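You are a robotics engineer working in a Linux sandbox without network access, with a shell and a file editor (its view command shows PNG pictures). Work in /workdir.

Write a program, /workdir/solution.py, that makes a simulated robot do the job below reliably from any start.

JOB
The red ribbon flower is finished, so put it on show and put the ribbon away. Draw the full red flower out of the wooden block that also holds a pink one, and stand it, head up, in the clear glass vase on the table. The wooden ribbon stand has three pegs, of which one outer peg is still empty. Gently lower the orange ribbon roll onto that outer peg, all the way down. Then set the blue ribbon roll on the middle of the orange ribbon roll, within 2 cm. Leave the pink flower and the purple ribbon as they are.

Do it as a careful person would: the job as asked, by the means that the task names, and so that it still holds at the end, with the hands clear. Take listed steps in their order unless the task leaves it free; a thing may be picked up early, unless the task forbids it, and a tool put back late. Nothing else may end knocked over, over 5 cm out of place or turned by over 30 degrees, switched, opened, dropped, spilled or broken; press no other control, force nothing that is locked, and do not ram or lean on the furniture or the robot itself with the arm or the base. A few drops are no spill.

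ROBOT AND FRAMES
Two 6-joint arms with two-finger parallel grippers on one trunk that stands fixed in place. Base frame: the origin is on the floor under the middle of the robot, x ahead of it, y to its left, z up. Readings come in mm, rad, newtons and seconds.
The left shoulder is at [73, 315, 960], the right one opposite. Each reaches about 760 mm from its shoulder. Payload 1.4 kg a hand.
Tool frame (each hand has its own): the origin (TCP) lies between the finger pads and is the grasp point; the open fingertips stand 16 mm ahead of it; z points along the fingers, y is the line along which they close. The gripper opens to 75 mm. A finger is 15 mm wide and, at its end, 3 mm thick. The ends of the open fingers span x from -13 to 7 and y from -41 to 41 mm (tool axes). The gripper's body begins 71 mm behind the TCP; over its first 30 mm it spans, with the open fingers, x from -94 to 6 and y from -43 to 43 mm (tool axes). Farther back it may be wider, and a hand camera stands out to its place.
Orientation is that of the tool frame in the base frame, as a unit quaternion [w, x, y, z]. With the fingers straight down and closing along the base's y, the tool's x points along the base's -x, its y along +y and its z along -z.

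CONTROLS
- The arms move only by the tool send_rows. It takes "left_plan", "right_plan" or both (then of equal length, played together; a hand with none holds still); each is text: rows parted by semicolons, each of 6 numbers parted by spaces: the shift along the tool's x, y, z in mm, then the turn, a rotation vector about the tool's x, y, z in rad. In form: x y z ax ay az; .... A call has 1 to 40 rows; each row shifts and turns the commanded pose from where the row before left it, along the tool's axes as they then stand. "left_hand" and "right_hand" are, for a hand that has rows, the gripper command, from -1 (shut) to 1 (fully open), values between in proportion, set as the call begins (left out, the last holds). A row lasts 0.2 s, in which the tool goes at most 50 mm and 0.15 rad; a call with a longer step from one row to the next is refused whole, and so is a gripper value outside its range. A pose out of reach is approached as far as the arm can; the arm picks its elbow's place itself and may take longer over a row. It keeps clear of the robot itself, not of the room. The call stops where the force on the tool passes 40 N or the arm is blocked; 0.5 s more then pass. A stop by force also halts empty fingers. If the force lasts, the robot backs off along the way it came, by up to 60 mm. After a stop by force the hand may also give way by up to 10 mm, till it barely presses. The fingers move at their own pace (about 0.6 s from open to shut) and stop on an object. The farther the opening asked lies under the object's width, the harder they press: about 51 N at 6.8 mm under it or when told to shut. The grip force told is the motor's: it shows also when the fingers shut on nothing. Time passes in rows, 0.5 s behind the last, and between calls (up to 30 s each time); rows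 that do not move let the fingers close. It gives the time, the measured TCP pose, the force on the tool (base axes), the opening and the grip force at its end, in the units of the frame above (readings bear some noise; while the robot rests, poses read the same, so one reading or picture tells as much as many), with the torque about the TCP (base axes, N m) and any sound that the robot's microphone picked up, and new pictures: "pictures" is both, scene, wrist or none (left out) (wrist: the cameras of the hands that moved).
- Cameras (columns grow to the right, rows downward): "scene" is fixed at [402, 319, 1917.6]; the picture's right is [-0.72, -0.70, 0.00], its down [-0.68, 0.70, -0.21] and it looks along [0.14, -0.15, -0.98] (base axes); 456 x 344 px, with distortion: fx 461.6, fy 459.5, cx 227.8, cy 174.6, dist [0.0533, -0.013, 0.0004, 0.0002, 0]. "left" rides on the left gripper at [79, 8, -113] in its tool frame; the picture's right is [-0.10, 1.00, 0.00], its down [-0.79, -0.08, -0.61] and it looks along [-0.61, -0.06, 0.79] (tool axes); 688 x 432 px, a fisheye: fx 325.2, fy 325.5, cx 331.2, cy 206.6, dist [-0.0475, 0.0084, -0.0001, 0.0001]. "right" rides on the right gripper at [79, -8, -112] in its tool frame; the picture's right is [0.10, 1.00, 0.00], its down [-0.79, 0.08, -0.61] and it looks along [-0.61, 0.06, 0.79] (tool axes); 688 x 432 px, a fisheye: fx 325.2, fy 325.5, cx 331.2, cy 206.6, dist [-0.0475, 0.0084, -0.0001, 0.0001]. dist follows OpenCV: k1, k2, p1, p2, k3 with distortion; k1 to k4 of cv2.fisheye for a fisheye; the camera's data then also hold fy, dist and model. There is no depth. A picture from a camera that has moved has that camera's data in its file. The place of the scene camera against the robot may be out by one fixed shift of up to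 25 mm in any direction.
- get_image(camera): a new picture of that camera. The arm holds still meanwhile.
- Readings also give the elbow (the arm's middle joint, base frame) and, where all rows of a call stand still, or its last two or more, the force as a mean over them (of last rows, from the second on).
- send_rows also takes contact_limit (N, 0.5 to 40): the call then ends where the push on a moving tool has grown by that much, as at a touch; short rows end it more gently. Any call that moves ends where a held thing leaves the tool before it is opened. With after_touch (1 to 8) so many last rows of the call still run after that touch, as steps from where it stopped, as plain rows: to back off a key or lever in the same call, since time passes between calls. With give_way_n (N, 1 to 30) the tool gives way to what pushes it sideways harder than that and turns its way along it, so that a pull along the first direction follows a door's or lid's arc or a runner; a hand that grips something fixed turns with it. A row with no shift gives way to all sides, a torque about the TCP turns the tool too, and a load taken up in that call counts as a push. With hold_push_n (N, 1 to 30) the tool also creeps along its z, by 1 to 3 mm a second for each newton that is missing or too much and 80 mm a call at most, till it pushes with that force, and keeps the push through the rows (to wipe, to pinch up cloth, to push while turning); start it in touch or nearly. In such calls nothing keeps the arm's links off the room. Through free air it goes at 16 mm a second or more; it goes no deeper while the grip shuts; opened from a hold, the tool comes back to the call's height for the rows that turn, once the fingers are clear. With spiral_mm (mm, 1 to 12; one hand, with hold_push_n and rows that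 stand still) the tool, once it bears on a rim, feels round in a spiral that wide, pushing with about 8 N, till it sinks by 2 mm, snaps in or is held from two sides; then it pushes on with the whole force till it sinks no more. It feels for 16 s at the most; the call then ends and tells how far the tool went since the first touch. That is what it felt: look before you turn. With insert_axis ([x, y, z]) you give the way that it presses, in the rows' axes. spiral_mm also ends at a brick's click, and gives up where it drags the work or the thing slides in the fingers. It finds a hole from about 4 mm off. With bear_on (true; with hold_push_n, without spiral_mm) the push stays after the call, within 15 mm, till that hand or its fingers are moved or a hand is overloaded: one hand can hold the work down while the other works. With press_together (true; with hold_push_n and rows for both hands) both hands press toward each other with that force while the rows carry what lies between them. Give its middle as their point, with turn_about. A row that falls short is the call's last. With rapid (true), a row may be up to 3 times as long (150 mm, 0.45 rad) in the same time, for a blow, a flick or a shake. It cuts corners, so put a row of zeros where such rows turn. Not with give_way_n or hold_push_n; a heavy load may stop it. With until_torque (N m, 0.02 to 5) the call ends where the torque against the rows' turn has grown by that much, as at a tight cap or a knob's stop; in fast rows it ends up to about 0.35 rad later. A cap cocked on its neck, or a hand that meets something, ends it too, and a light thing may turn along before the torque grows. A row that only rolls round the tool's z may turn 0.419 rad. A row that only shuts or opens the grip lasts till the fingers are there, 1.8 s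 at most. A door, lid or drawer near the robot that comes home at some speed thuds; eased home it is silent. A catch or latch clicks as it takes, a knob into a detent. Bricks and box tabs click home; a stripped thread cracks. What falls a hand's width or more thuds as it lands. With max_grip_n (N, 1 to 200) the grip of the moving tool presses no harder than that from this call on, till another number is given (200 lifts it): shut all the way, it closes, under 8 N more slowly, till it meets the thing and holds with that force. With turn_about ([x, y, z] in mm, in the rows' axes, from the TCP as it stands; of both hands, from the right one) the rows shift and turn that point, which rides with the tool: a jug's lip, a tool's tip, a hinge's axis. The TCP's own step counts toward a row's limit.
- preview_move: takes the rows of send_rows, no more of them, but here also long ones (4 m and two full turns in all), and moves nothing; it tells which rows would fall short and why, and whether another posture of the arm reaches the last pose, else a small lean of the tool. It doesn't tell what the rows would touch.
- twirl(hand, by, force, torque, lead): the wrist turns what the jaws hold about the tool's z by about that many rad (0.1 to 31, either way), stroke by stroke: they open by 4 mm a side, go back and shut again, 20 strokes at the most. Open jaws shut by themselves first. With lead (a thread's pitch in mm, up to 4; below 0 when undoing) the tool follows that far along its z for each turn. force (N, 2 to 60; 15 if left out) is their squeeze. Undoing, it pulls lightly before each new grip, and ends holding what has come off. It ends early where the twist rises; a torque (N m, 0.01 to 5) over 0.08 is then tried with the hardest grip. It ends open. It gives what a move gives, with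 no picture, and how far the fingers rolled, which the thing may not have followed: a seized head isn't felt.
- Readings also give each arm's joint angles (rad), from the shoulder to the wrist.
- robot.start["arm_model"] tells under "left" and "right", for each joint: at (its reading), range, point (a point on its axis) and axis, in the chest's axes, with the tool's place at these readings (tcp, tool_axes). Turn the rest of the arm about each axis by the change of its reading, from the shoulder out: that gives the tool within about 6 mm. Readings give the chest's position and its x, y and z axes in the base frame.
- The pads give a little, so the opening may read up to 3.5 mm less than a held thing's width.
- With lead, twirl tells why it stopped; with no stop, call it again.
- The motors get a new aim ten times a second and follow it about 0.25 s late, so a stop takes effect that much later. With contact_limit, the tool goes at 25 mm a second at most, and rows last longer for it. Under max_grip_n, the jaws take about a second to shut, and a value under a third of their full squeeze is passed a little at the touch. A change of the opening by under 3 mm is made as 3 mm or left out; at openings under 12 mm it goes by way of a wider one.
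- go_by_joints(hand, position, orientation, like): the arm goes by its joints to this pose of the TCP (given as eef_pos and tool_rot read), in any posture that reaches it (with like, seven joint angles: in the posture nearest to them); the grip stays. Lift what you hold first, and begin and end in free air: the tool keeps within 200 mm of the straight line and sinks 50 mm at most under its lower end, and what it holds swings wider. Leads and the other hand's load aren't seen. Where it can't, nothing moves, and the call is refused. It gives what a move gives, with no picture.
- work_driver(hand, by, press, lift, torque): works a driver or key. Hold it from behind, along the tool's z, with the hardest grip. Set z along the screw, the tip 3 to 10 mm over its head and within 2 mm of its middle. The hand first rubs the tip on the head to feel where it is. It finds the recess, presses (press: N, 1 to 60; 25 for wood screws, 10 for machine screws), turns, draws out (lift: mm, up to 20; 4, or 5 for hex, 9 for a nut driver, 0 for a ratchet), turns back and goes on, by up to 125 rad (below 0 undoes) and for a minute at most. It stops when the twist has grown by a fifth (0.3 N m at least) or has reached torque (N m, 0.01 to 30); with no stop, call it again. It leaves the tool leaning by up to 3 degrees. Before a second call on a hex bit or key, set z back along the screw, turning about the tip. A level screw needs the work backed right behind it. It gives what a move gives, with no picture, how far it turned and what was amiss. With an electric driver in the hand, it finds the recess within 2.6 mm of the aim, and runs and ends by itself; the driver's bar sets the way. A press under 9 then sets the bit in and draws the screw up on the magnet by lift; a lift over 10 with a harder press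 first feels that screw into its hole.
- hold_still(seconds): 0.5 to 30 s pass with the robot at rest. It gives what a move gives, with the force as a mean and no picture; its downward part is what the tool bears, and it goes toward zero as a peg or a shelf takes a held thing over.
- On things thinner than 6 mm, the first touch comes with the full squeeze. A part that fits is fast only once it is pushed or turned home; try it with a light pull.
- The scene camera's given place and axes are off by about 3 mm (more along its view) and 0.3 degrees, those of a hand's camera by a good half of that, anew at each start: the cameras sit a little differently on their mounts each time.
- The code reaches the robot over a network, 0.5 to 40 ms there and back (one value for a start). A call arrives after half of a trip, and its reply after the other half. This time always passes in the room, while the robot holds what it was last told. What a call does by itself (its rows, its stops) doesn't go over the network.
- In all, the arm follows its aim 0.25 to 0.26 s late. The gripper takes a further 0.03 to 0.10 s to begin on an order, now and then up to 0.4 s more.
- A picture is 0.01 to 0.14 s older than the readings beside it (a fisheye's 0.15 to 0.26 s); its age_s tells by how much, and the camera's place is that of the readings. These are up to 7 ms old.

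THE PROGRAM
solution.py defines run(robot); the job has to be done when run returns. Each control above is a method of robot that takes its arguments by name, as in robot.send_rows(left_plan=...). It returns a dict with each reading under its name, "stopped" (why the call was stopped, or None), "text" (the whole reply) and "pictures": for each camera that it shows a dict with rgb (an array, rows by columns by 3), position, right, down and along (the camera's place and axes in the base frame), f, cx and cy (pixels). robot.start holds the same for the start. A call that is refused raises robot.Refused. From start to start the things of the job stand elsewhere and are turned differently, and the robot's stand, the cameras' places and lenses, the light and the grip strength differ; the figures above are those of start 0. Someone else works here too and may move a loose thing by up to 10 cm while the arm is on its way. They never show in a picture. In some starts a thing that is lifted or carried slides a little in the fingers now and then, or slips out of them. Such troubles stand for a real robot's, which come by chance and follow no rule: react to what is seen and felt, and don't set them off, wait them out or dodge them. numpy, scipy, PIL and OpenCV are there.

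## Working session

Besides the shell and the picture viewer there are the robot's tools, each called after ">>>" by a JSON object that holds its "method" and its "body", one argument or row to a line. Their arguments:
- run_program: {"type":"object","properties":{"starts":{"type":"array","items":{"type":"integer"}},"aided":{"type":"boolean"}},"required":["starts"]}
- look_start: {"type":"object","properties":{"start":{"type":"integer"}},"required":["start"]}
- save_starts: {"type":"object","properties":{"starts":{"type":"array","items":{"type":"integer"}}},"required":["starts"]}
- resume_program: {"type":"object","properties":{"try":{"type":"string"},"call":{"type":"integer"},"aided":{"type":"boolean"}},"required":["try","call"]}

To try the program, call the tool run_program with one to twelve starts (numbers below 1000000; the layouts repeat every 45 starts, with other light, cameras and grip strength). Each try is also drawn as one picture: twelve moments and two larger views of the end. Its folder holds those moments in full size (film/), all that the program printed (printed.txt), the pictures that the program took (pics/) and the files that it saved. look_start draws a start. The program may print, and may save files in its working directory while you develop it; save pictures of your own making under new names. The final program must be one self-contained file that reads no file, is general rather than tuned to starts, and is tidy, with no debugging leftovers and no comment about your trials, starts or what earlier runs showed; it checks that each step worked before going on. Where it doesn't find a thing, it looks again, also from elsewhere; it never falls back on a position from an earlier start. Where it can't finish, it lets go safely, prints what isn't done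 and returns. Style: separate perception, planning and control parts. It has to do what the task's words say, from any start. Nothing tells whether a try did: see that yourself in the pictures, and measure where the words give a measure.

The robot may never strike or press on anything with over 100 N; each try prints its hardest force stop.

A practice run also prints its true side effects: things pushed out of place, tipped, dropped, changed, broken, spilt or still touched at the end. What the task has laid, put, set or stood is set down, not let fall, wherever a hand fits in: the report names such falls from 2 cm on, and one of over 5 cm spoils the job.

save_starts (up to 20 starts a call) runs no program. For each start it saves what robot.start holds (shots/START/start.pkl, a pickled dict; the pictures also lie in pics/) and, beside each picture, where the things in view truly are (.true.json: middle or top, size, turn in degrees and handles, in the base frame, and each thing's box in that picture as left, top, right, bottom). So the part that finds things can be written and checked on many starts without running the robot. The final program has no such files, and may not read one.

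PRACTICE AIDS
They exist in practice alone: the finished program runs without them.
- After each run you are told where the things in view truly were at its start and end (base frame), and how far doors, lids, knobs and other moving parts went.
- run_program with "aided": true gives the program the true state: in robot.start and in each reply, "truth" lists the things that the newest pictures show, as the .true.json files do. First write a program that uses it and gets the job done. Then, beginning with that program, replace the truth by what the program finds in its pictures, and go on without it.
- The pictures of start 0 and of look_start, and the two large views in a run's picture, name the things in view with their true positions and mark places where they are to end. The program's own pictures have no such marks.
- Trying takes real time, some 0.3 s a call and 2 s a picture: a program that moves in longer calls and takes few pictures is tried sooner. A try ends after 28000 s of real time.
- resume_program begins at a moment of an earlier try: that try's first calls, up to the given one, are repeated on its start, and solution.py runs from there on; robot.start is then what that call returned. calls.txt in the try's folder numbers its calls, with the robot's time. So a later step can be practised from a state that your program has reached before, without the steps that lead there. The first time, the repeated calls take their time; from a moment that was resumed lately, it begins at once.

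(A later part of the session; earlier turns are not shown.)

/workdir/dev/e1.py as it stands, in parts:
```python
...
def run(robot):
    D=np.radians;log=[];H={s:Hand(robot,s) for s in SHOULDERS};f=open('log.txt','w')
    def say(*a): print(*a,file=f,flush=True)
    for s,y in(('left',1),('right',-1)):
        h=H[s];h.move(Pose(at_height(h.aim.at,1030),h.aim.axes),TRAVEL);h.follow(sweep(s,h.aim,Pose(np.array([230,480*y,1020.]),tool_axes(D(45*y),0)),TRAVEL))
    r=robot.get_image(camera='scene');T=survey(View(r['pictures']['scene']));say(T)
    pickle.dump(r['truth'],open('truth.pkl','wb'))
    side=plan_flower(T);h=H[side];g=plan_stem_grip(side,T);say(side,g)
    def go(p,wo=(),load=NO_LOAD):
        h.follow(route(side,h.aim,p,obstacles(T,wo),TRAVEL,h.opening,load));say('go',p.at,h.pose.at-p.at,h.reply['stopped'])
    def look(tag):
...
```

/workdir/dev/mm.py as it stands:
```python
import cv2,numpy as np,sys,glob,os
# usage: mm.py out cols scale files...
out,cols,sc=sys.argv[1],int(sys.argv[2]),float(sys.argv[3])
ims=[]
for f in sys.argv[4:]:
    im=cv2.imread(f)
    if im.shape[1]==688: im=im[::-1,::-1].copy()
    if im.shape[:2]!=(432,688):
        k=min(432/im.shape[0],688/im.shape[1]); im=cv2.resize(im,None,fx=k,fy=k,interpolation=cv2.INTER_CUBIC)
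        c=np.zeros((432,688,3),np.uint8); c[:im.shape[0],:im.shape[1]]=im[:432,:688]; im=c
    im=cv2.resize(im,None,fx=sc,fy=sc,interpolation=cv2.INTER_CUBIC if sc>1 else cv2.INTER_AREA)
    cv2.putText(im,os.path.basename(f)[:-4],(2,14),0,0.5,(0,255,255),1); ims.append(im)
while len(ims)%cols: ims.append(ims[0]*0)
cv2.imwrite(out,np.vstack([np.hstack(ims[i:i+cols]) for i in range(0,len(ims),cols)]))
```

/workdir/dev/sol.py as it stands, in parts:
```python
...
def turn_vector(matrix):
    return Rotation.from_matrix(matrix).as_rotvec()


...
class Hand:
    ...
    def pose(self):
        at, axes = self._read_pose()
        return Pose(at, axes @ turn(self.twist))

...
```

>>> {"method": "run_program", "body": {
  "starts": [1,10],
  "aided": true
}}

```text
start 1: the program ran to its end; ended at 73 s after 49 calls; force stops 0; side effects: none; picture: runs/015_start1/film.png
truly, at the start (base frame, mm): finished flower middle [571.0, 180.0, 868.0], turned -90.0 degrees; glass vase middle [522.0, 49.0, 825.0], turned 7.0 degrees; ribbon roll middle [483.0, -401.0, 772.0], turned -131.0 degrees; third ribbon stand peg top [580.0, -265.0, 776.0], turned -90.0 degrees; ribbon roll middle [483.0, -111.0, 772.0], turned -130.0 degrees; glued petal middle [405.0, 206.0, 954.0], its own corners [[415.0, 203.0, 949.0], [408.0, 218.0, 962.0], [393.0, 211.0, 962.0], [400.0, 196.0, 949.0]], 84% lying open; finished flower middle [421.0, 180.0, 868.0], turned -90.0 degrees; glued petal middle [433.0, 203.0, 955.0], its own corners [[436.0, 192.0, 951.0], [445.0, 205.0, 965.0], [432.0, 215.0, 964.0], [423.0, 202.0, 950.0]], 78% lying open; glued petal middle [416.0, 200.0, 966.0], its own corners [[424.0, 197.0, 959.0], [423.0, 203.0, 979.0], [407.0, 203.0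, 978.0], [408.0, 196.0, 958.0]], 42% lying open; glued petal middle [389.0, 183.0, 954.0], its own corners [[396.0, 191.0, 949.0], [381.0, 193.0, 963.0], [379.0, 176.0, 962.0], [395.0, 174.0, 949.0]], 84% lying open; glued petal middle [396.0, 180.0, 965.0], its own corners [[400.0, 188.0, 958.0], [393.0, 188.0, 977.0], [393.0, 172.0, 977.0], [400.0, 172.0, 958.0]], 44% lying open; glued petal middle [436.0, 180.0, 967.0], its own corners [[433.0, 172.0, 959.0], [439.0, 172.0, 979.0], [438.0, 188.0, 979.0], [433.0, 188.0, 959.0]], 37% lying open; glued petal middle [445.0, 176.0, 956.0], its own corners [[437.0, 169.0, 950.0], [452.0, 167.0, 965.0], [454.0, 183.0, 966.0], [440.0, 185.0, 950.0]], 80% lying open; glued petal middle [401.0, 156.0, 954.0], its own corners [[398.0, 166.0, 948.0], [389.0, 154.0, 963.0], [403.0, 144.0, 963.0], [412.0, 158.0, 950.0]], 82% lying open; glued petal middle [415.0, 161.0, 966.0], its own corners [[407.0, 164.0, 958.0], [406.0, 158.0, 978.0], [422.0, 157.0, 979.0], [424.0, 163.0, 959.0]], 38% lying open; glued petal middle [426.0, 154.0, 955.0], its own corners [[416.0, 157.0, 950.0], [421.0, 142.0, 964.0], [437.0, 148.0, 965.0], [432.0, 163.0, 951.0]], 81% lying open
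truly, at the end (base frame, mm): finished flower middle [536.0, 56.0, 858.0], turned -17.0 degrees; glass vase middle [522.0, 49.0, 825.0], turned 7.0 degrees; ribbon roll middle [483.0, -401.0, 772.0], turned -131.0 degrees; third ribbon stand peg top [580.0, -265.0, 776.0], turned -90.0 degrees; ribbon roll middle [483.0, -111.0, 772.0], turned -130.0 degrees; glued petal middle [544.0, 72.0, 947.0], its own corners [[547.0, 80.0, 938.0], [537.0, 81.0, 957.0], [541.0, 65.0, 959.0], [550.0, 64.0, 941.0]], 49% lying open; glued petal middle [562.0, 51.0, 946.0], its own corners [[554.0, 59.0, 941.0], [556.0, 49.0, 959.0], [570.0, 42.0, 954.0], [569.0, 53.0, 936.0]], 50% lying open; glued petal middle [557.0, 84.0, 952.0], its own corners [[558.0, 89.0, 941.0], [561.0, 95.0, 961.0], [558.0, 80.0, 966.0], [556.0, 73.0, 946.0]], 24% lying open; glued petal middle [571.0, 60.0, 951.0], its own corners [[561.0, 63.0, 946.0], [568.0, 62.0, 966.0], [583.0, 58.0, 961.0], [576.0, 59.0, 941.0]], 25% lying open; glued petal middle [552.0, 97.0, 938.0], its own corners [[560.0, 96.0, 929.0], [555.0, 111.0, 943.0], [545.0, 101.0, 950.0], [549.0, 86.0, 936.0]], 68% lying open; glued petal middle [588.0, 53.0, 932.0], its own corners [[576.0, 52.0, 932.0], [591.0, 43.0, 943.0], [602.0, 53.0, 935.0], [587.0, 62.0, 924.0]], 81% lying open; glued petal middle [578.0, 96.0, 940.0], its own corners [[582.0, 89.0, 931.0], [591.0, 99.0, 947.0], [576.0, 103.0, 953.0], [567.0, 94.0, 936.0]], 61% lying open; glued petal middle [592.0, 73.0, 939.0], its own corners [[584.0, 64.0, 936.0], [598.0, 67.0, 952.0], [601.0, 83.0, 947.0], [588.0, 80.0, 931.0]], 63% lying open; glued petal middle [419.0, 162.0, 957.0], its own corners [[409.0, 163.0, 951.0], [417.0, 150.0, 965.0], [430.0, 160.0, 967.0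], [423.0, 172.0, 951.0]], 77% lying open; glued petal middle [576.0, 102.0, 925.0], its own corners [[580.0, 92.0, 920.0], [588.0, 110.0, 928.0], [574.0, 115.0, 933.0], [565.0, 97.0, 926.0]], 97% lying open; glued petal middle [406.0, 166.0, 967.0], its own corners [[398.0, 167.0, 958.0], [398.0, 162.0, 978.0], [414.0, 166.0, 980.0], [414.0, 171.0, 959.0]], 35% lying open

start 10: the program crashed; ended at 46 s after 28 calls; force stops 0; side effects: bloom red is still touched; bloom red petal is still touched; picture: runs/015_start10/film.png
truly, at the start (base frame, mm): finished flower middle [571.0, 480.0, 868.0], turned -90.0 degrees; glass vase middle [491.0, 365.0, 825.0], turned -8.0 degrees; ribbon roll middle [422.0, -107.0, 772.0], turned -124.0 degrees; third ribbon stand peg top [580.0, 35.0, 776.0], turned -90.0 degrees; ribbon roll middle [411.0, 110.0, 772.0], turned 133.0 degrees; glued petal middle [389.0, 483.0, 954.0], its own corners [[396.0, 491.0, 949.0], [381.0, 493.0, 963.0], [379.0, 476.0, 962.0], [395.0, 474.0, 949.0]], 84% lying open; glued petal middle [405.0, 506.0, 954.0], its own corners [[415.0, 503.0, 949.0], [408.0, 518.0, 962.0], [393.0, 511.0, 962.0], [400.0, 496.0, 949.0]], 84% lying open; glued petal middle [396.0, 480.0, 965.0], its own corners [[400.0, 488.0, 958.0], [393.0, 488.0, 977.0], [393.0, 472.0, 977.0], [400.0, 472.0, 958.0]], 44% lying open; finished flower middle [421.0, 480.0, 868.0], turned -90.0 degrees; ribbon end middle [443.0, -120.0, 773.0], its own corners [[413.0, -134.0, 760.0], [452.0, -90.0, 760.0], [452.0, -90.0, 785.0], [413.0, -134.0, 785.0]], 14% lying open; glued petal middle [416.0, 500.0, 966.0], its own corners [[424.0, 497.0, 959.0], [423.0, 503.0, 979.0], [407.0, 503.0, 978.0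], [408.0, 496.0, 958.0]], 42% lying open; glued petal middle [401.0, 456.0, 954.0], its own corners [[398.0, 466.0, 948.0], [389.0, 454.0, 963.0], [403.0, 444.0, 963.0], [412.0, 458.0, 950.0]], 82% lying open; glued petal middle [433.0, 503.0, 955.0], its own corners [[436.0, 492.0, 951.0], [445.0, 505.0, 965.0], [432.0, 515.0, 964.0], [423.0, 502.0, 950.0]], 78% lying open; glued petal middle [415.0, 461.0, 966.0], its own corners [[407.0, 464.0, 958.0], [406.0, 458.0, 978.0], [422.0, 457.0, 979.0], [424.0, 463.0, 959.0]], 38% lying open; glued petal middle [436.0, 480.0, 967.0], its own corners [[433.0, 472.0, 959.0], [439.0, 472.0, 979.0], [438.0, 488.0, 979.0], [433.0, 488.0, 959.0]], 37% lying open; glued petal middle [426.0, 454.0, 955.0], its own corners [[416.0, 457.0, 950.0], [421.0, 442.0, 964.0], [437.0, 448.0, 965.0], [432.0, 463.0, 951.0]], 81% lying open
truly, at the end (base frame, mm): finished flower middle [570.0, 478.0, 1067.0], turned -90.0 degrees; glass vase middle [491.0, 365.0, 825.0], turned -8.0 degrees; ribbon roll middle [422.0, -107.0, 772.0], turned -124.0 degrees; third ribbon stand peg top [580.0, 35.0, 776.0], turned -90.0 degrees; ribbon roll middle [411.0, 110.0, 772.0], turned 133.0 degrees; glued petal middle [557.0, 507.0, 1152.0], its own corners [[568.0, 504.0, 1148.0], [561.0, 519.0, 1160.0], [546.0, 512.0, 1160.0], [552.0, 497.0, 1148.0]], 84% lying open; glued petal middle [541.0, 485.0, 1154.0], its own corners [[548.0, 492.0, 1148.0], [534.0, 494.0, 1163.0], [531.0, 478.0, 1163.0], [547.0, 475.0, 1149.0]], 81% lying open; glued petal middle [585.0, 504.0, 1154.0], its own corners [[588.0, 493.0, 1149.0], [597.0, 506.0, 1163.0], [583.0, 516.0, 1163.0], [575.0, 503.0, 1148.0]], 81% lying open; glued petal middle [551.0, 457.0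, 1153.0], its own corners [[549.0, 468.0, 1148.0], [539.0, 455.0, 1161.0], [552.0, 445.0, 1162.0], [562.0, 458.0, 1148.0]], 84% lying open; glued petal middle [597.0, 480.0, 1154.0], its own corners [[590.0, 471.0, 1149.0], [605.0, 471.0, 1163.0], [606.0, 488.0, 1163.0], [591.0, 488.0, 1149.0]], 81% lying open; glued petal middle [579.0, 455.0, 1155.0], its own corners [[569.0, 457.0, 1150.0], [574.0, 444.0, 1165.0], [590.0, 450.0, 1165.0], [584.0, 464.0, 1150.0]], 74% lying open; glued petal middle [569.0, 500.0, 1165.0], its own corners [[577.0, 497.0, 1157.0], [577.0, 503.0, 1177.0], [560.0, 503.0, 1177.0], [561.0, 497.0, 1157.0]], 40% lying open; glued petal middle [549.0, 481.0, 1165.0], its own corners [[552.0, 489.0, 1157.0], [545.0, 489.0, 1177.0], [546.0, 473.0, 1177.0], [552.0, 472.0, 1157.0]], 43% lying open; glued petal middle [568.0, 462.0, 1166.0], its own corners [[560.0, 465.0, 1158.0], [560.0, 459.0, 1178.0], [576.0, 459.0, 1178.0], [577.0, 464.0, 1158.0]], 36% lying open; glued petal middle [441.0, 476.0, 956.0], its own corners [[433.0, 469.0, 950.0], [448.0, 466.0, 965.0], [450.0, 483.0, 966.0], [436.0, 485.0, 950.0]], 76% lying open; glued petal middle [430.0, 503.0, 955.0], its own corners [[433.0, 492.0, 951.0], [441.0, 505.0, 965.0], [428.0, 515.0, 964.0], [420.0, 502.0, 950.0]], 79% lying open
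  return _methods._mean(a, axis=axis, dtype=dtype,
  ret = ret.dtype.type(ret / rcount)
Traceback (most recent call last):
  File "solution.py", line 39, in run
    v=look('vase');at=find_vase(v,T['vase'],130);say('vase',at)
                      ~~~~~~~~~^^^^^^^^^^^^^^^^^
  File "/workdir/dev/sol.py", line 271, in find_vase
    grey = plane.lay(cv2.GaussianBlur(view.grey, (0, 0), max(0.5 * cell_pixels, 0.3)))
                     ~~~~~~~~~~~~~~~~^^^^^^^^^^^^^^^^^^^^^^^^^^^^^^^^^^^^^^^^^^^^^^^^
cv2.error: OpenCV(4.12.0) /io/opencv/modules/imgproc/src/smooth.dispatch.cpp:293: error: (-215:Assertion failed) ksize.width > 0 && ksize.width % 2 == 1 && ksize.height > 0 && ksize.height % 2 == 1 in function 'createGaussianKernels'
```

```bash
cd /workdir; cat runs/015_start1/log.txt | tail -n +5 | cut -c1-220; echo; tail -n +5 runs/015_start10/log.txt | cut -c1-220; cat runs/015_start10/calls.txt | tail -8 | cut -c1-200; python3 dev/mm.py view/a.png 3 0.7 $(ls runs/015_start1/pics/*_left.png | tail -n +2)
```

```text
       [0., 0., 1.]])), 'red': array([562., 170., 760.])}
left Plan(merit=np.float64(19.760268408692887), azimuth=np.float64(-1.0911555884304047), tilt=np.float64(1.5184364492350666), swerve=np.float64(0.0))
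go [496.6 299.  902.2] [ -2.4   2.7 -20.1] None
[498.3 180.1 749.5] 0.9611111111111111 [-1.3 -2.6]
[495.4 174.4 755. ] 0.9611111111111111 [-0. -0.] [ 1.2 -2.1 -1.5]
stem [568.1 169.3 810. ] [563.3 167.5 925. ]
Plan(merit=np.float64(17.788068858672787), azimuth=np.float64(-1.1475650688230243), tilt=np.float64(1.5184364492350666), swerve=np.float64(0.0))
go [531.9 242.1 879.9] [  3.    2.  -16.6] None
stem [582.9 176.  810.7] [575.5 173.  925.6]
[ 0.8 -0.6  0.1]
stem [583.5 176.3 810.7] [575.8 173.1 925.6]
[-0.5 -0.4 -1. ]
(array([584.7, 176.8, 810.8]), array([576.7, 173.5, 925.7]))
1.0 -0.33
[576.2 179.5 901.8] -2.69 None
[574.8 180.  925.2] -3.24 None
[575.8 179.7 949.7] -2.79 None
Plan(merit=np.float64(26.956929928297757), azimuth=np.float64(0.38532074592467513), tilt=np.float64(1.308996938995747), swerve=0.0)
go [467.2  47.5 995.3] [-8.5 -0.1  9.9] None
vase [533.4  50.4 760. ]
[532.6  50.5 891.2] 0.6333333333333333
go [ 540.9   53.9 1041.2] [-3.  -1.7  2.8] None
[542.1  53.2 952.7] 0.5
[541.6  53.8 910.3] 0.6
[539.   55.6 904.3] -0.4 stopped in row 3 (left hand): the force on the tool changed by as much as was asked; the commanded pose now lies on the row's line, as far along as the tool got

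       [ 0. ,  0. ,  1. ]])), 'red': array([562.3, 483.1, 760. ])}
left Plan(merit=np.float64(-1.435172445162937), azimuth=np.float64(-0.8547359927415933), tilt=np.float64(1.5184364492350666), swerve=np.float64(0.17453292519943295))
go [427.7 583.6 890. ] [ -2.4  -0.3 -10.2] None
[490.  481.3 750.9] 0.9421965317919075 [ 2.2 -0.6]
[494.8 480.1 754.4] 0.9421965317919075 [ 0. -0.] [-0.6 -1.9  0.9]
stem [568.6 477.7 809.4] [565.8 474.6 924.4]
Plan(merit=np.float64(-1.3960743317070248), azimuth=np.float64(-0.8719590932192516), tilt=np.float64(1.5184364492350666), swerve=np.float64(0.17453292519943295))
go [539.1 551.9 879.4] [ -0.5   4.3 -10.7] None
stem [575.8 483.1 809.7] [571.3 478.6 924.6]
[-0.8 -1.1 -0.1]
stem [573.9 481.5 809.6] [569.7 477.3 924.5]
[-0.8 -0.2 -0.9]
(array([572.3, 480.1, 809.5]), array([568.4, 476.2, 924.4]))
1.2 1.09
[567.1 483.1 896.9] -1.42 None
[567.3 483.1 914.6] -2.1 None
[566.4 482.  938.5] -2.73 None
Plan(merit=np.float64(26.399588359433903), azimuth=np.float64(0.9355028981320204), tilt=np.float64(1.308996938995747), swerve=0.0)
go [447.5 336.5 995.3] [118.8 144.5  84.9] None
21 36.2 s send_rows
22 36.2 s get_image
23 38.6 s send_rows
24 41.0 s send_rows
25 43.3 s send_rows
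26 43.4 s get_image
27 45.7 s send_rows
28 45.7 s get_image
```

View /workdir/view/a.png

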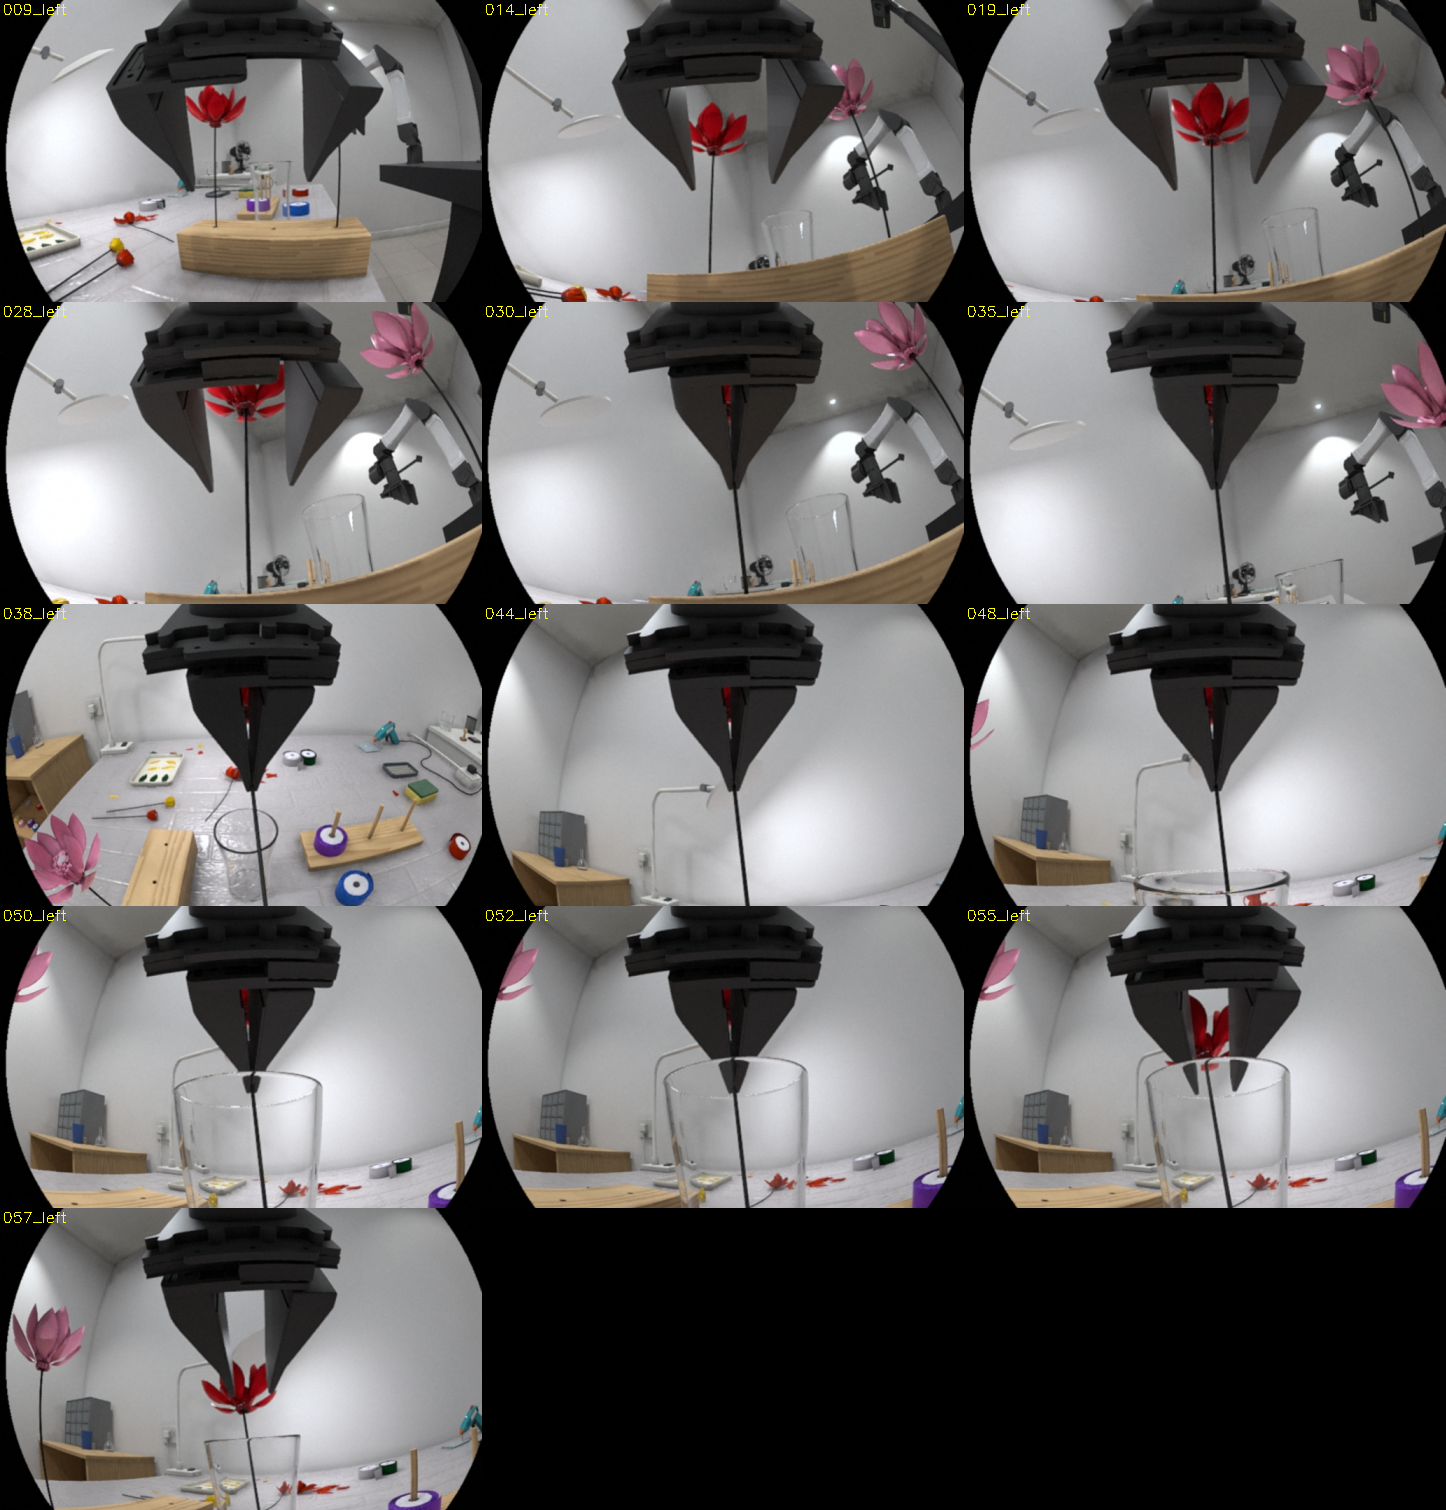

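```bash
cd /workdir; cat > dev/wrap.py <<'EOF'
import pickle,numpy as np
class Logged:
    def __init__(s,robot):
        s._r=robot;s.start=robot.start;s.Refused=robot.Refused;s.f=open('calls.log','w');s.p=open('calls.pkl','wb');s.n=0;pickle.dump(('start',{},s.start),s.p)
    def say(s,*a): print('   >',*a,file=s.f,flush=True)
    def __getattr__(s,name):
        def call(**k):
            r=getattr(s._r,name)(**k);s.n+=1;pickle.dump((name,k,r),s.p);s.p.flush();s.last=r
            h='left' if 'left_plan' in k or k.get('hand')=='left' else 'right'
            extra=[l[:260] for l in r['text'].split('\n') if l and not l.startswith(('left','right','time','chest','truth'))]
            if name=='get_image': print(s.n,'IMG',k['camera'],file=s.f,flush=True)
            else: print(s.n,h[0],len(k.get(h+'_plan','').split(';')),r.get(h+'_eef_pos'),'Fz',r.get(h+'_mean force',r.get(h+'_wrist_force'))[2],'w',r.get(h+'_gripper_width'),'t',r.get('time'),extra or '',file=s.f,flush=True)
            return r
        return call
def load(d):
    out=[];f=open(d+'/calls.pkl','rb')
    while True:
        try: out.append(pickle.load(f))
        except (EOFError,pickle.UnpicklingError): return out
EOF
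python3 - <<'EOF'
s=open('/workdir/dev/e1.py').read()
s=s.replace("    D=np.radians;log=[];","    from wrap import Logged;robot=Logged(robot)\n    D=np.radians;log=[];").replace("f=open('log.txt','w')","f=robot.f")
s=s.replace("say('go',p.at,h.pose.at-p.at,h.reply['stopped'])","say('go',p.at,h.pose.at-p.at,np.degrees(turn_vector(h.pose.axes@p.axes.T)),h.reply['stopped'])")
open('/workdir/solution.py','w').write(s)
EOF
cd dev; python3 - <<'EOF'
import glob,json
print(open(glob.glob('/workdir/runs/015_start1/pics/035*json')[0]).read()[:600])
print(glob.glob('/workdir/runs/015_start1/*'))
EOF
```

```text
{"position": [533.8, 291.1, 880.8], "right": [0.9011, 0.4163, 0.1214], "down": [-0.3184, 0.4452, 0.8369], "along": [0.2944, -0.7928, 0.5337], "f": 325.2, "cx": 331.2, "cy": 206.6, "fy": 325.5, "dist": [-0.0475, 0.0084, -0.0001, 0.0001], "model": "fisheye", "age_s": 0.172}
['/workdir/runs/015_start1/log.txt', '/workdir/runs/015_start1/film', '/workdir/runs/015_start1/calls.txt', '/workdir/runs/015_start1/solution.py', '/workdir/runs/015_start1/printed.txt', '/workdir/runs/015_start1/truth.pkl', '/workdir/runs/015_start1/pics', '/workdir/runs/015_start1/log.pkl', '/workdir/runs/015_start1/film.png']
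```

>>> {"method": "run_program", "body": {
  "starts": [1,10],
  "aided": true
}}

```text
start 1: the program ran to its end; ended at 69 s after 44 calls; force stops 0; side effects: none; picture: runs/016_start1/film.png
truly, at the start (base frame, mm): finished flower middle [571.0, 180.0, 868.0], turned -90.0 degrees; glass vase middle [522.0, 49.0, 825.0], turned 7.0 degrees; ribbon roll middle [483.0, -401.0, 772.0], turned -131.0 degrees; third ribbon stand peg top [580.0, -265.0, 776.0], turned -90.0 degrees; ribbon roll middle [483.0, -111.0, 772.0], turned -130.0 degrees; glued petal middle [405.0, 206.0, 954.0], its own corners [[415.0, 203.0, 949.0], [408.0, 218.0, 962.0], [393.0, 211.0, 962.0], [400.0, 196.0, 949.0]], 84% lying open; finished flower middle [421.0, 180.0, 868.0], turned -90.0 degrees; glued petal middle [433.0, 203.0, 955.0], its own corners [[436.0, 192.0, 951.0], [445.0, 205.0, 965.0], [432.0, 215.0, 964.0], [423.0, 202.0, 950.0]], 78% lying open; glued petal middle [416.0, 200.0, 966.0], its own corners [[424.0, 197.0, 959.0], [423.0, 203.0, 979.0], [407.0, 203.0, 978.0], [408.0, 196.0, 958.0]], 42% lying open; glued petal middle [389.0, 183.0, 954.0], its own corners [[396.0, 191.0, 949.0], [381.0, 193.0, 963.0], [379.0, 176.0, 962.0], [395.0, 174.0, 949.0]], 84% lying open; glued petal middle [396.0, 180.0, 965.0], its own corners [[400.0, 188.0, 958.0], [393.0, 188.0, 977.0], [393.0, 172.0, 977.0], [400.0, 172.0, 958.0]], 44% lying open; glued petal middle [436.0, 180.0, 967.0], its own corners [[433.0, 172.0, 959.0], [439.0, 172.0, 979.0], [438.0, 188.0, 979.0], [433.0, 188.0, 959.0]], 37% lying open; glued petal middle [445.0, 176.0, 956.0], its own corners [[437.0, 169.0, 950.0], [452.0, 167.0, 965.0], [454.0, 183.0, 966.0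], [440.0, 185.0, 950.0]], 80% lying open; glued petal middle [401.0, 156.0, 954.0], its own corners [[398.0, 166.0, 948.0], [389.0, 154.0, 963.0], [403.0, 144.0, 963.0], [412.0, 158.0, 950.0]], 82% lying open; glued petal middle [415.0, 161.0, 966.0], its own corners [[407.0, 164.0, 958.0], [406.0, 158.0, 978.0], [422.0, 157.0, 979.0], [424.0, 163.0, 959.0]], 38% lying open; glued petal middle [426.0, 154.0, 955.0], its own corners [[416.0, 157.0, 950.0], [421.0, 142.0, 964.0], [437.0, 148.0, 965.0], [432.0, 163.0, 951.0]], 81% lying open
truly, at the end (base frame, mm): finished flower middle [537.0, 57.0, 858.0], turned -3.0 degrees; glass vase middle [522.0, 49.0, 825.0], turned 7.0 degrees; ribbon roll middle [483.0, -401.0, 772.0], turned -131.0 degrees; third ribbon stand peg top [580.0, -265.0, 776.0], turned -90.0 degrees; ribbon roll middle [483.0, -111.0, 772.0], turned -130.0 degrees; glued petal middle [540.0, 74.0, 947.0], its own corners [[543.0, 83.0, 940.0], [532.0, 78.0, 957.0], [537.0, 69.0, 959.0], [549.0, 70.0, 942.0]], 53% lying open; glued petal middle [551.0, 90.0, 952.0], its own corners [[550.0, 95.0, 941.0], [552.0, 102.0, 961.0], [553.0, 86.0, 966.0], [552.0, 79.0, 947.0]], 24% lying open; glued petal middle [563.0, 59.0, 946.0], its own corners [[554.0, 65.0, 941.0], [558.0, 56.0, 959.0], [573.0, 52.0, 954.0], [570.0, 62.0, 936.0]], 51% lying open; glued petal middle [570.0, 70.0, 952.0], its own corners [[560.0, 70.0, 946.0], [567.0, 71.0, 966.0], [582.0, 71.0, 961.0], [575.0, 70.0, 941.0]], 26% lying open; glued petal middle [542.0, 101.0, 938.0], its own corners [[550.0, 102.0, 929.0], [542.0, 115.0, 943.0], [534.0, 103.0, 950.0], [542.0, 90.0, 936.0]], 70% lying open; glued petal middle [568.0, 106.0, 940.0], its own corners [[573.0, 101.0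, 931.0], [579.0, 112.0, 947.0], [564.0, 113.0, 953.0], [558.0, 102.0, 936.0]], 61% lying open; glued petal middle [588.0, 67.0, 932.0], its own corners [[576.0, 64.0, 932.0], [594.0, 58.0, 943.0], [602.0, 70.0, 935.0], [585.0, 76.0, 925.0]], 82% lying open; glued petal middle [587.0, 87.0, 940.0], its own corners [[582.0, 77.0, 936.0], [594.0, 83.0, 952.0], [593.0, 99.0, 947.0], [581.0, 93.0, 931.0]], 64% lying open; glued petal middle [419.0, 154.0, 956.0], its own corners [[410.0, 158.0, 950.0], [414.0, 143.0, 964.0], [430.0, 149.0, 965.0], [425.0, 163.0, 951.0]], 82% lying open; glued petal middle [564.0, 112.0, 926.0], its own corners [[570.0, 103.0, 921.0], [574.0, 122.0, 928.0], [559.0, 124.0, 933.0], [555.0, 104.0, 926.0]], 93% lying open; glued petal middle [408.0, 161.0, 966.0], its own corners [[400.0, 165.0, 958.0], [399.0, 159.0, 978.0], [416.0, 158.0, 979.0], [417.0, 163.0, 959.0]], 41% lying open

start 10: the program crashed; ended at 52 s after 33 calls; force stops 0; side effects: bloom red is still touched; bloom red petal is still touched; picture: runs/016_start10/film.png
truly, at the start (base frame, mm): finished flower middle [571.0, 480.0, 868.0], turned -90.0 degrees; glass vase middle [491.0, 365.0, 825.0], turned -8.0 degrees; ribbon roll middle [422.0, -107.0, 772.0], turned -124.0 degrees; third ribbon stand peg top [580.0, 35.0, 776.0], turned -90.0 degrees; ribbon roll middle [411.0, 110.0, 772.0], turned 133.0 degrees; glued petal middle [389.0, 483.0, 954.0], its own corners [[396.0, 491.0, 949.0], [381.0, 493.0, 963.0], [379.0, 476.0, 962.0], [395.0, 474.0, 949.0]], 84% lying open; glued petal middle [405.0, 506.0, 954.0], its own corners [[415.0, 503.0, 949.0], [408.0, 518.0, 962.0], [393.0, 511.0, 962.0], [400.0, 496.0, 949.0]],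 84% lying open; glued petal middle [396.0, 480.0, 965.0], its own corners [[400.0, 488.0, 958.0], [393.0, 488.0, 977.0], [393.0, 472.0, 977.0], [400.0, 472.0, 958.0]], 44% lying open; finished flower middle [421.0, 480.0, 868.0], turned -90.0 degrees; ribbon end middle [443.0, -120.0, 773.0], its own corners [[413.0, -134.0, 760.0], [452.0, -90.0, 760.0], [452.0, -90.0, 785.0], [413.0, -134.0, 785.0]], 14% lying open; glued petal middle [416.0, 500.0, 966.0], its own corners [[424.0, 497.0, 959.0], [423.0, 503.0, 979.0], [407.0, 503.0, 978.0], [408.0, 496.0, 958.0]], 42% lying open; glued petal middle [401.0, 456.0, 954.0], its own corners [[398.0, 466.0, 948.0], [389.0, 454.0, 963.0], [403.0, 444.0, 963.0], [412.0, 458.0, 950.0]], 82% lying open; glued petal middle [433.0, 503.0, 955.0], its own corners [[436.0, 492.0, 951.0], [445.0, 505.0, 965.0], [432.0, 515.0, 964.0], [423.0, 502.0, 950.0]], 78% lying open; glued petal middle [415.0, 461.0, 966.0], its own corners [[407.0, 464.0, 958.0], [406.0, 458.0, 978.0], [422.0, 457.0, 979.0], [424.0, 463.0, 959.0]], 38% lying open; glued petal middle [436.0, 480.0, 967.0], its own corners [[433.0, 472.0, 959.0], [439.0, 472.0, 979.0], [438.0, 488.0, 979.0], [433.0, 488.0, 959.0]], 37% lying open; glued petal middle [426.0, 454.0, 955.0], its own corners [[416.0, 457.0, 950.0], [421.0, 442.0, 964.0], [437.0, 448.0, 965.0], [432.0, 463.0, 951.0]], 81% lying open
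truly, at the end (base frame, mm): finished flower middle [570.0, 479.0, 1056.0], turned -90.0 degrees; glass vase middle [491.0, 365.0, 825.0], turned -8.0 degrees; ribbon roll middle [422.0, -107.0, 772.0], turned -124.0 degrees; third ribbon stand peg top [580.0, 35.0, 776.0], turned -90.0 degrees; ribbon roll middle [411.0, 110.0, 772.0], turned 133.0 degrees; glued petal middle [558.0, 508.0, 1140.0], its own corners [[569.0, 505.0, 1136.0], [562.0, 520.0, 1148.0], [547.0, 513.0, 1149.0], [553.0, 498.0, 1136.0]], 83% lying open; glued petal middle [542.0, 486.0, 1142.0], its own corners [[550.0, 493.0, 1136.0], [535.0, 495.0, 1151.0], [532.0, 479.0, 1151.0], [548.0, 476.0, 1137.0]], 77% lying open; glued petal middle [586.0, 505.0, 1142.0], its own corners [[589.0, 494.0, 1137.0], [598.0, 508.0, 1150.0], [584.0, 517.0, 1150.0], [576.0, 504.0, 1136.0]], 83% lying open; glued petal middle [553.0, 458.0, 1141.0], its own corners [[550.0, 469.0, 1137.0], [541.0, 456.0, 1150.0], [554.0, 446.0, 1150.0], [564.0, 459.0, 1137.0]], 81% lying open; glued petal middle [598.0, 481.0, 1142.0], its own corners [[592.0, 473.0, 1137.0], [607.0, 473.0, 1151.0], [608.0, 489.0, 1150.0], [592.0, 489.0, 1137.0]], 82% lying open; glued petal middle [581.0, 456.0, 1144.0], its own corners [[571.0, 459.0, 1138.0], [576.0, 446.0, 1153.0], [592.0, 452.0, 1153.0], [586.0, 465.0, 1138.0]], 77% lying open; glued petal middle [570.0, 501.0, 1153.0], its own corners [[578.0, 498.0, 1145.0], [578.0, 505.0, 1165.0], [562.0, 505.0, 1165.0], [562.0, 498.0, 1145.0]], 42% lying open; glued petal middle [550.0, 482.0, 1153.0], its own corners [[553.0, 490.0, 1145.0], [547.0, 490.0, 1165.0], [547.0, 474.0, 1166.0], [553.0, 473.0, 1146.0]], 40% lying open; glued petal middle [589.0, 482.0, 1154.0], its own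 corners [[586.0, 474.0, 1147.0], [591.0, 474.0, 1167.0], [591.0, 491.0, 1166.0], [586.0, 490.0, 1146.0]], 37% lying open; glued petal middle [570.0, 463.0, 1154.0], its own corners [[561.0, 466.0, 1147.0], [561.0, 461.0, 1167.0], [578.0, 461.0, 1167.0], [578.0, 465.0, 1146.0]], 36% lying open; glued petal middle [444.0, 476.0, 956.0], its own corners [[436.0, 468.0, 950.0], [451.0, 466.0, 965.0], [453.0, 483.0, 966.0], [439.0, 485.0, 950.0]], 80% lying open
  return _methods._mean(a, axis=axis, dtype=dtype,
  ret = ret.dtype.type(ret / rcount)
Traceback (most recent call last):
  File "solution.py", line 40, in run
    v=look('vase');at=find_vase(v,T['vase'],130);say('vase',at)
                      ~~~~~~~~~^^^^^^^^^^^^^^^^^
  File "/workdir/dev/sol.py", line 271, in find_vase
    grey = plane.lay(cv2.GaussianBlur(view.grey, (0, 0), max(0.5 * cell_pixels, 0.3)))
                     ~~~~~~~~~~~~~~~~^^^^^^^^^^^^^^^^^^^^^^^^^^^^^^^^^^^^^^^^^^^^^^^^
cv2.error: OpenCV(4.12.0) /io/opencv/modules/imgproc/src/smooth.dispatch.cpp:293: error: (-215:Assertion failed) ksize.width > 0 && ksize.width % 2 == 1 && ksize.height > 0 && ksize.height % 2 == 1 in function 'createGaussianKernels'
```

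```bash
cd /workdir; grep -v '^ \{6\}' runs/016_start1/calls.log | cut -c1-420 | sed -n '1,22p;40,75p'; tail -5 runs/016_start10/calls.log | cut -c1-600; cd dev; python3 - <<'EOF'
from wrap import *
L=load('/workdir/runs/016_start1')
for i,(n,k,r) in enumerate(L):
    p=[t['centre'] for t in r.get('truth',[]) if t['name']=='glued petal' and t['centre'][0]<460]
    b=[(t['centre'],t['yaw']) for t in r.get('truth',[]) if t['name']=='flower stand']
    if n=='get_image': print(i,sorted(p)[:3],b)
print(L[-2][2]['text'][:1500])
EOF
```

```text
1 l 5 [397.2, 301.4, 1010.2] Fz -0.2 w 75.0 t 1.5 
2 l 9 [229.7, 480.7, 996.6] Fz 0.7 w 75.0 t 3.8 
3 r 6 [396.9, -298.3, 1010.3] Fz 2.3 w 75.0 t 5.4 
4 r 9 [231.8, -479.3, 999.2] Fz 1.6 w 75.0 t 7.8 
5 IMG scene
{'orange': array([ 484., -404.,  760.]), 'blue': array([ 482., -118.,  760.]), 'vase': array([518.,  40., 760.]), 'pink': array([414., 172., 760.]), 'purple': array([ 576., -102.,  760.]), 'stand': Pose(at=array([ 577.4, -186.6,  760. ]), axes=array([[ 0., -1.,  0.],
left Plan(merit=np.float64(19.760268408692887), azimuth=np.float64(-1.0911555884304047), tilt=np.float64(1.5184364492350666), swerve=np.float64(0.0))
6 l 22 [494.6, 301.7, 882.1] Fz -0.2 w 75.0 t 16.9 
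go [496.6 299.  902.2] [ -2.    2.7 -20.1] [ 0.5 -0.2  0.3] None
7 IMG left
[499.2 180.  750.1] 0.9611111111111111 [-1.3 -2.5]
[496.1 174.3 755.4] 0.9611111111111111 [-0. -0.] [ 1.2 -2.1 -1.5]
stem [568.8 169.5 810.4] [564.  167.6 925.4]
Plan(merit=np.float64(17.82666034251129), azimuth=np.float64(-1.146918727930668), tilt=np.float64(1.5184364492350666), swerve=np.float64(0.0))
8 l 5 [495.7, 301.6, 882.5] Fz 0.74 w 50.1 t 20.9 
9 l 7 [535.8, 243.9, 865.4] Fz 2.4 w 50.1 t 22.9 
go [532.6 242.2 880.4] [  3.2   1.7 -15. ] [ 0.5 -0.9  0.7] None
10 l 4 [529.0, 241.4, 863.6] Fz -2.6 w 50.1 t 24.2 
11 IMG left
stem [582.7 175.9 811.1] [575.4 172.9 926. ]
12 l 5 [556.9, 214.5, 888.9] Fz -0.3 w 50.1 t 26.1 
13 l 3 [561.0, 214.4, 887.4] Fz 2.7 w 50.1 t 27.2 
[576.6 180.5 943.7] -2.97 None
24 IMG left
Plan(merit=np.float64(26.940941836892502), azimuth=np.float64(0.3859351745296036), tilt=np.float64(1.308996938995747), swerve=0.0)
25 l 25 [460.4, 49.5, 1003.6] Fz -2.6 w 1.0 t 46.5 
go [467.9  47.4 995.3] [-7.5  2.1  8.3] [-0.1 -0.5 -0.2] None
26 IMG left
vase [532.1  50.3 760. ]
[532.   49.7 891. ] 0.675
27 l 13 [538.6, 52.5, 1046.3] Fz 1.3 w 1.0 t 50.1 
go [ 540.3   53.1 1041. ] [-1.7 -0.6  5.3] [-0.1 -0.2 -0.4] None
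28 l 2 [538.9, 53.0, 1044.7] Fz -0.4 w 1.0 t 51.0 
29 l 2 [538.6, 53.9, 1044.3] Fz 0.3 w 1.0 t 52.0 
30 l 2 [539.6, 52.3, 1043.0] Fz 0.9 w 1.0 t 52.9 
31 IMG left
32 l 20 [543.5, 50.4, 955.2] Fz 2.3 w 1.0 t 57.5 
33 l 3 [541.0, 52.8, 949.1] Fz 1.3 w 1.0 t 58.6 
34 IMG left
[541.   52.8 949.1] 1.3
35 l 9 [540.7, 52.9, 912.8] Fz 2.2 w 1.0 t 61.0 
36 IMG left
[540.7  52.9 912.8] 2.2
37 l 10 [540.7, 53.4, 896.8] Fz -0.8 w 1.0 t 63.1 ["stopped in row 7 (left hand): the force on the tool changed by as much as was asked; the commanded pose now lies on the row's line, as far along as the tool got"]
[540.7  53.4 896.8] -0.8 stopped in row 7 (left hand): the force on the tool changed by as much as was asked; the commanded pose now lies on the row's line, as far along as the tool got
38 IMG left
39 l 5 [539.8, 54.6, 895.8] Fz -0.98 w 22.1 t 64.9 
40 IMG left
41 l 9 [479.3, 29.8, 919.9] Fz -2.2 w 22.1 t 67.3 
42 IMG left
43 l 6 [480.4, 29.3, 1037.9] Fz -2.1 w 22.1 t 69.2 
44 IMG scene
31 IMG left
Plan(merit=np.float64(26.407161292261563), azimuth=np.float64(0.9349259997393684), tilt=np.float64(1.308996938995747), swerve=0.0)
32 l 26 [567.2, 481.1, 1066.0] Fz -2.0 w 1.2 t 52.1 
go [447.4 336.2 995.3] [119.8 144.9  70.7] [ -8.5 -64.8 -76.7] None
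33 IMG left
5 [[389.0, 183.0, 954.0], [396.0, 180.0, 965.0], [401.0, 156.0, 954.0]] []
7 [[405.0, 206.0, 954.0], [416.0, 200.0, 966.0], [433.0, 203.0, 955.0]] [([500.0, 180.0, 785.0], -90.0)]
11 [[433.0, 203.0, 955.0], [445.0, 176.0, 956.0]] [([500.0, 180.0, 785.0], -90.0)]
15 [] [([500.0, 180.0, 785.0], -90.0)]
18 [] [([500.0, 180.0, 785.0], -90.0)]
20 [] [([496.0, 179.0, 785.0], -90.0)]
24 [[438.0, 176.0, 956.0]] []
26 [[419.0, 154.0, 956.0]] []
31 [[419.0, 154.0, 956.0]] []
34 [[419.0, 154.0, 956.0]] []
36 [[419.0, 154.0, 956.0]] []
38 [[419.0, 154.0, 956.0]] []
40 [[419.0, 154.0, 956.0]] []
42 [[419.0, 154.0, 956.0]] []
44 [[408.0, 161.0, 966.0], [419.0, 154.0, 956.0]] []
time: 69.2
left_eef_pos: [480.4, 29.3, 1037.9]
left_tool_rot: [0.573, -0.142, 0.795, 0.14]
left_wrist_force: [0.0, 0.0, -2.1]
left_wrist_torque: [-0.05, 0.02, -0.09]
left_gripper_width: 22.1
left_grasp_force: 0.0
left_joint angles: [0.855, 0.463, 0.0, 1.393, 0.543, 2.714, 0.716]
left_elbow: [150.9, 196.1, 1196.0]
right_eef_pos: [230.6, -478.7, 999.0]
right_tool_rot: [-0.002, 0.384, 0.924, 0.001]
right_wrist_force: [0.0, -0.4, 0.2]
right_wrist_torque: [-0.01, 0.02, -0.01]
right_gripper_width: 75.0
right_grasp_force: 0.0
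right_joint angles: [-0.805, 0.077, 0.0, 1.672, 1.396, 1.571, -0.017]
right_elbow: [88.0, -329.0, 1223.0]
left joints allow a turn about the tool's z of: [2.793, -1.222]
chest position: [0.1, 0.0, 960.0]
chest axes: [[1.0, 0.0, 0.0], [0.0, 1.0, 0.0], [0.0, 0.0, 1.0]]
```

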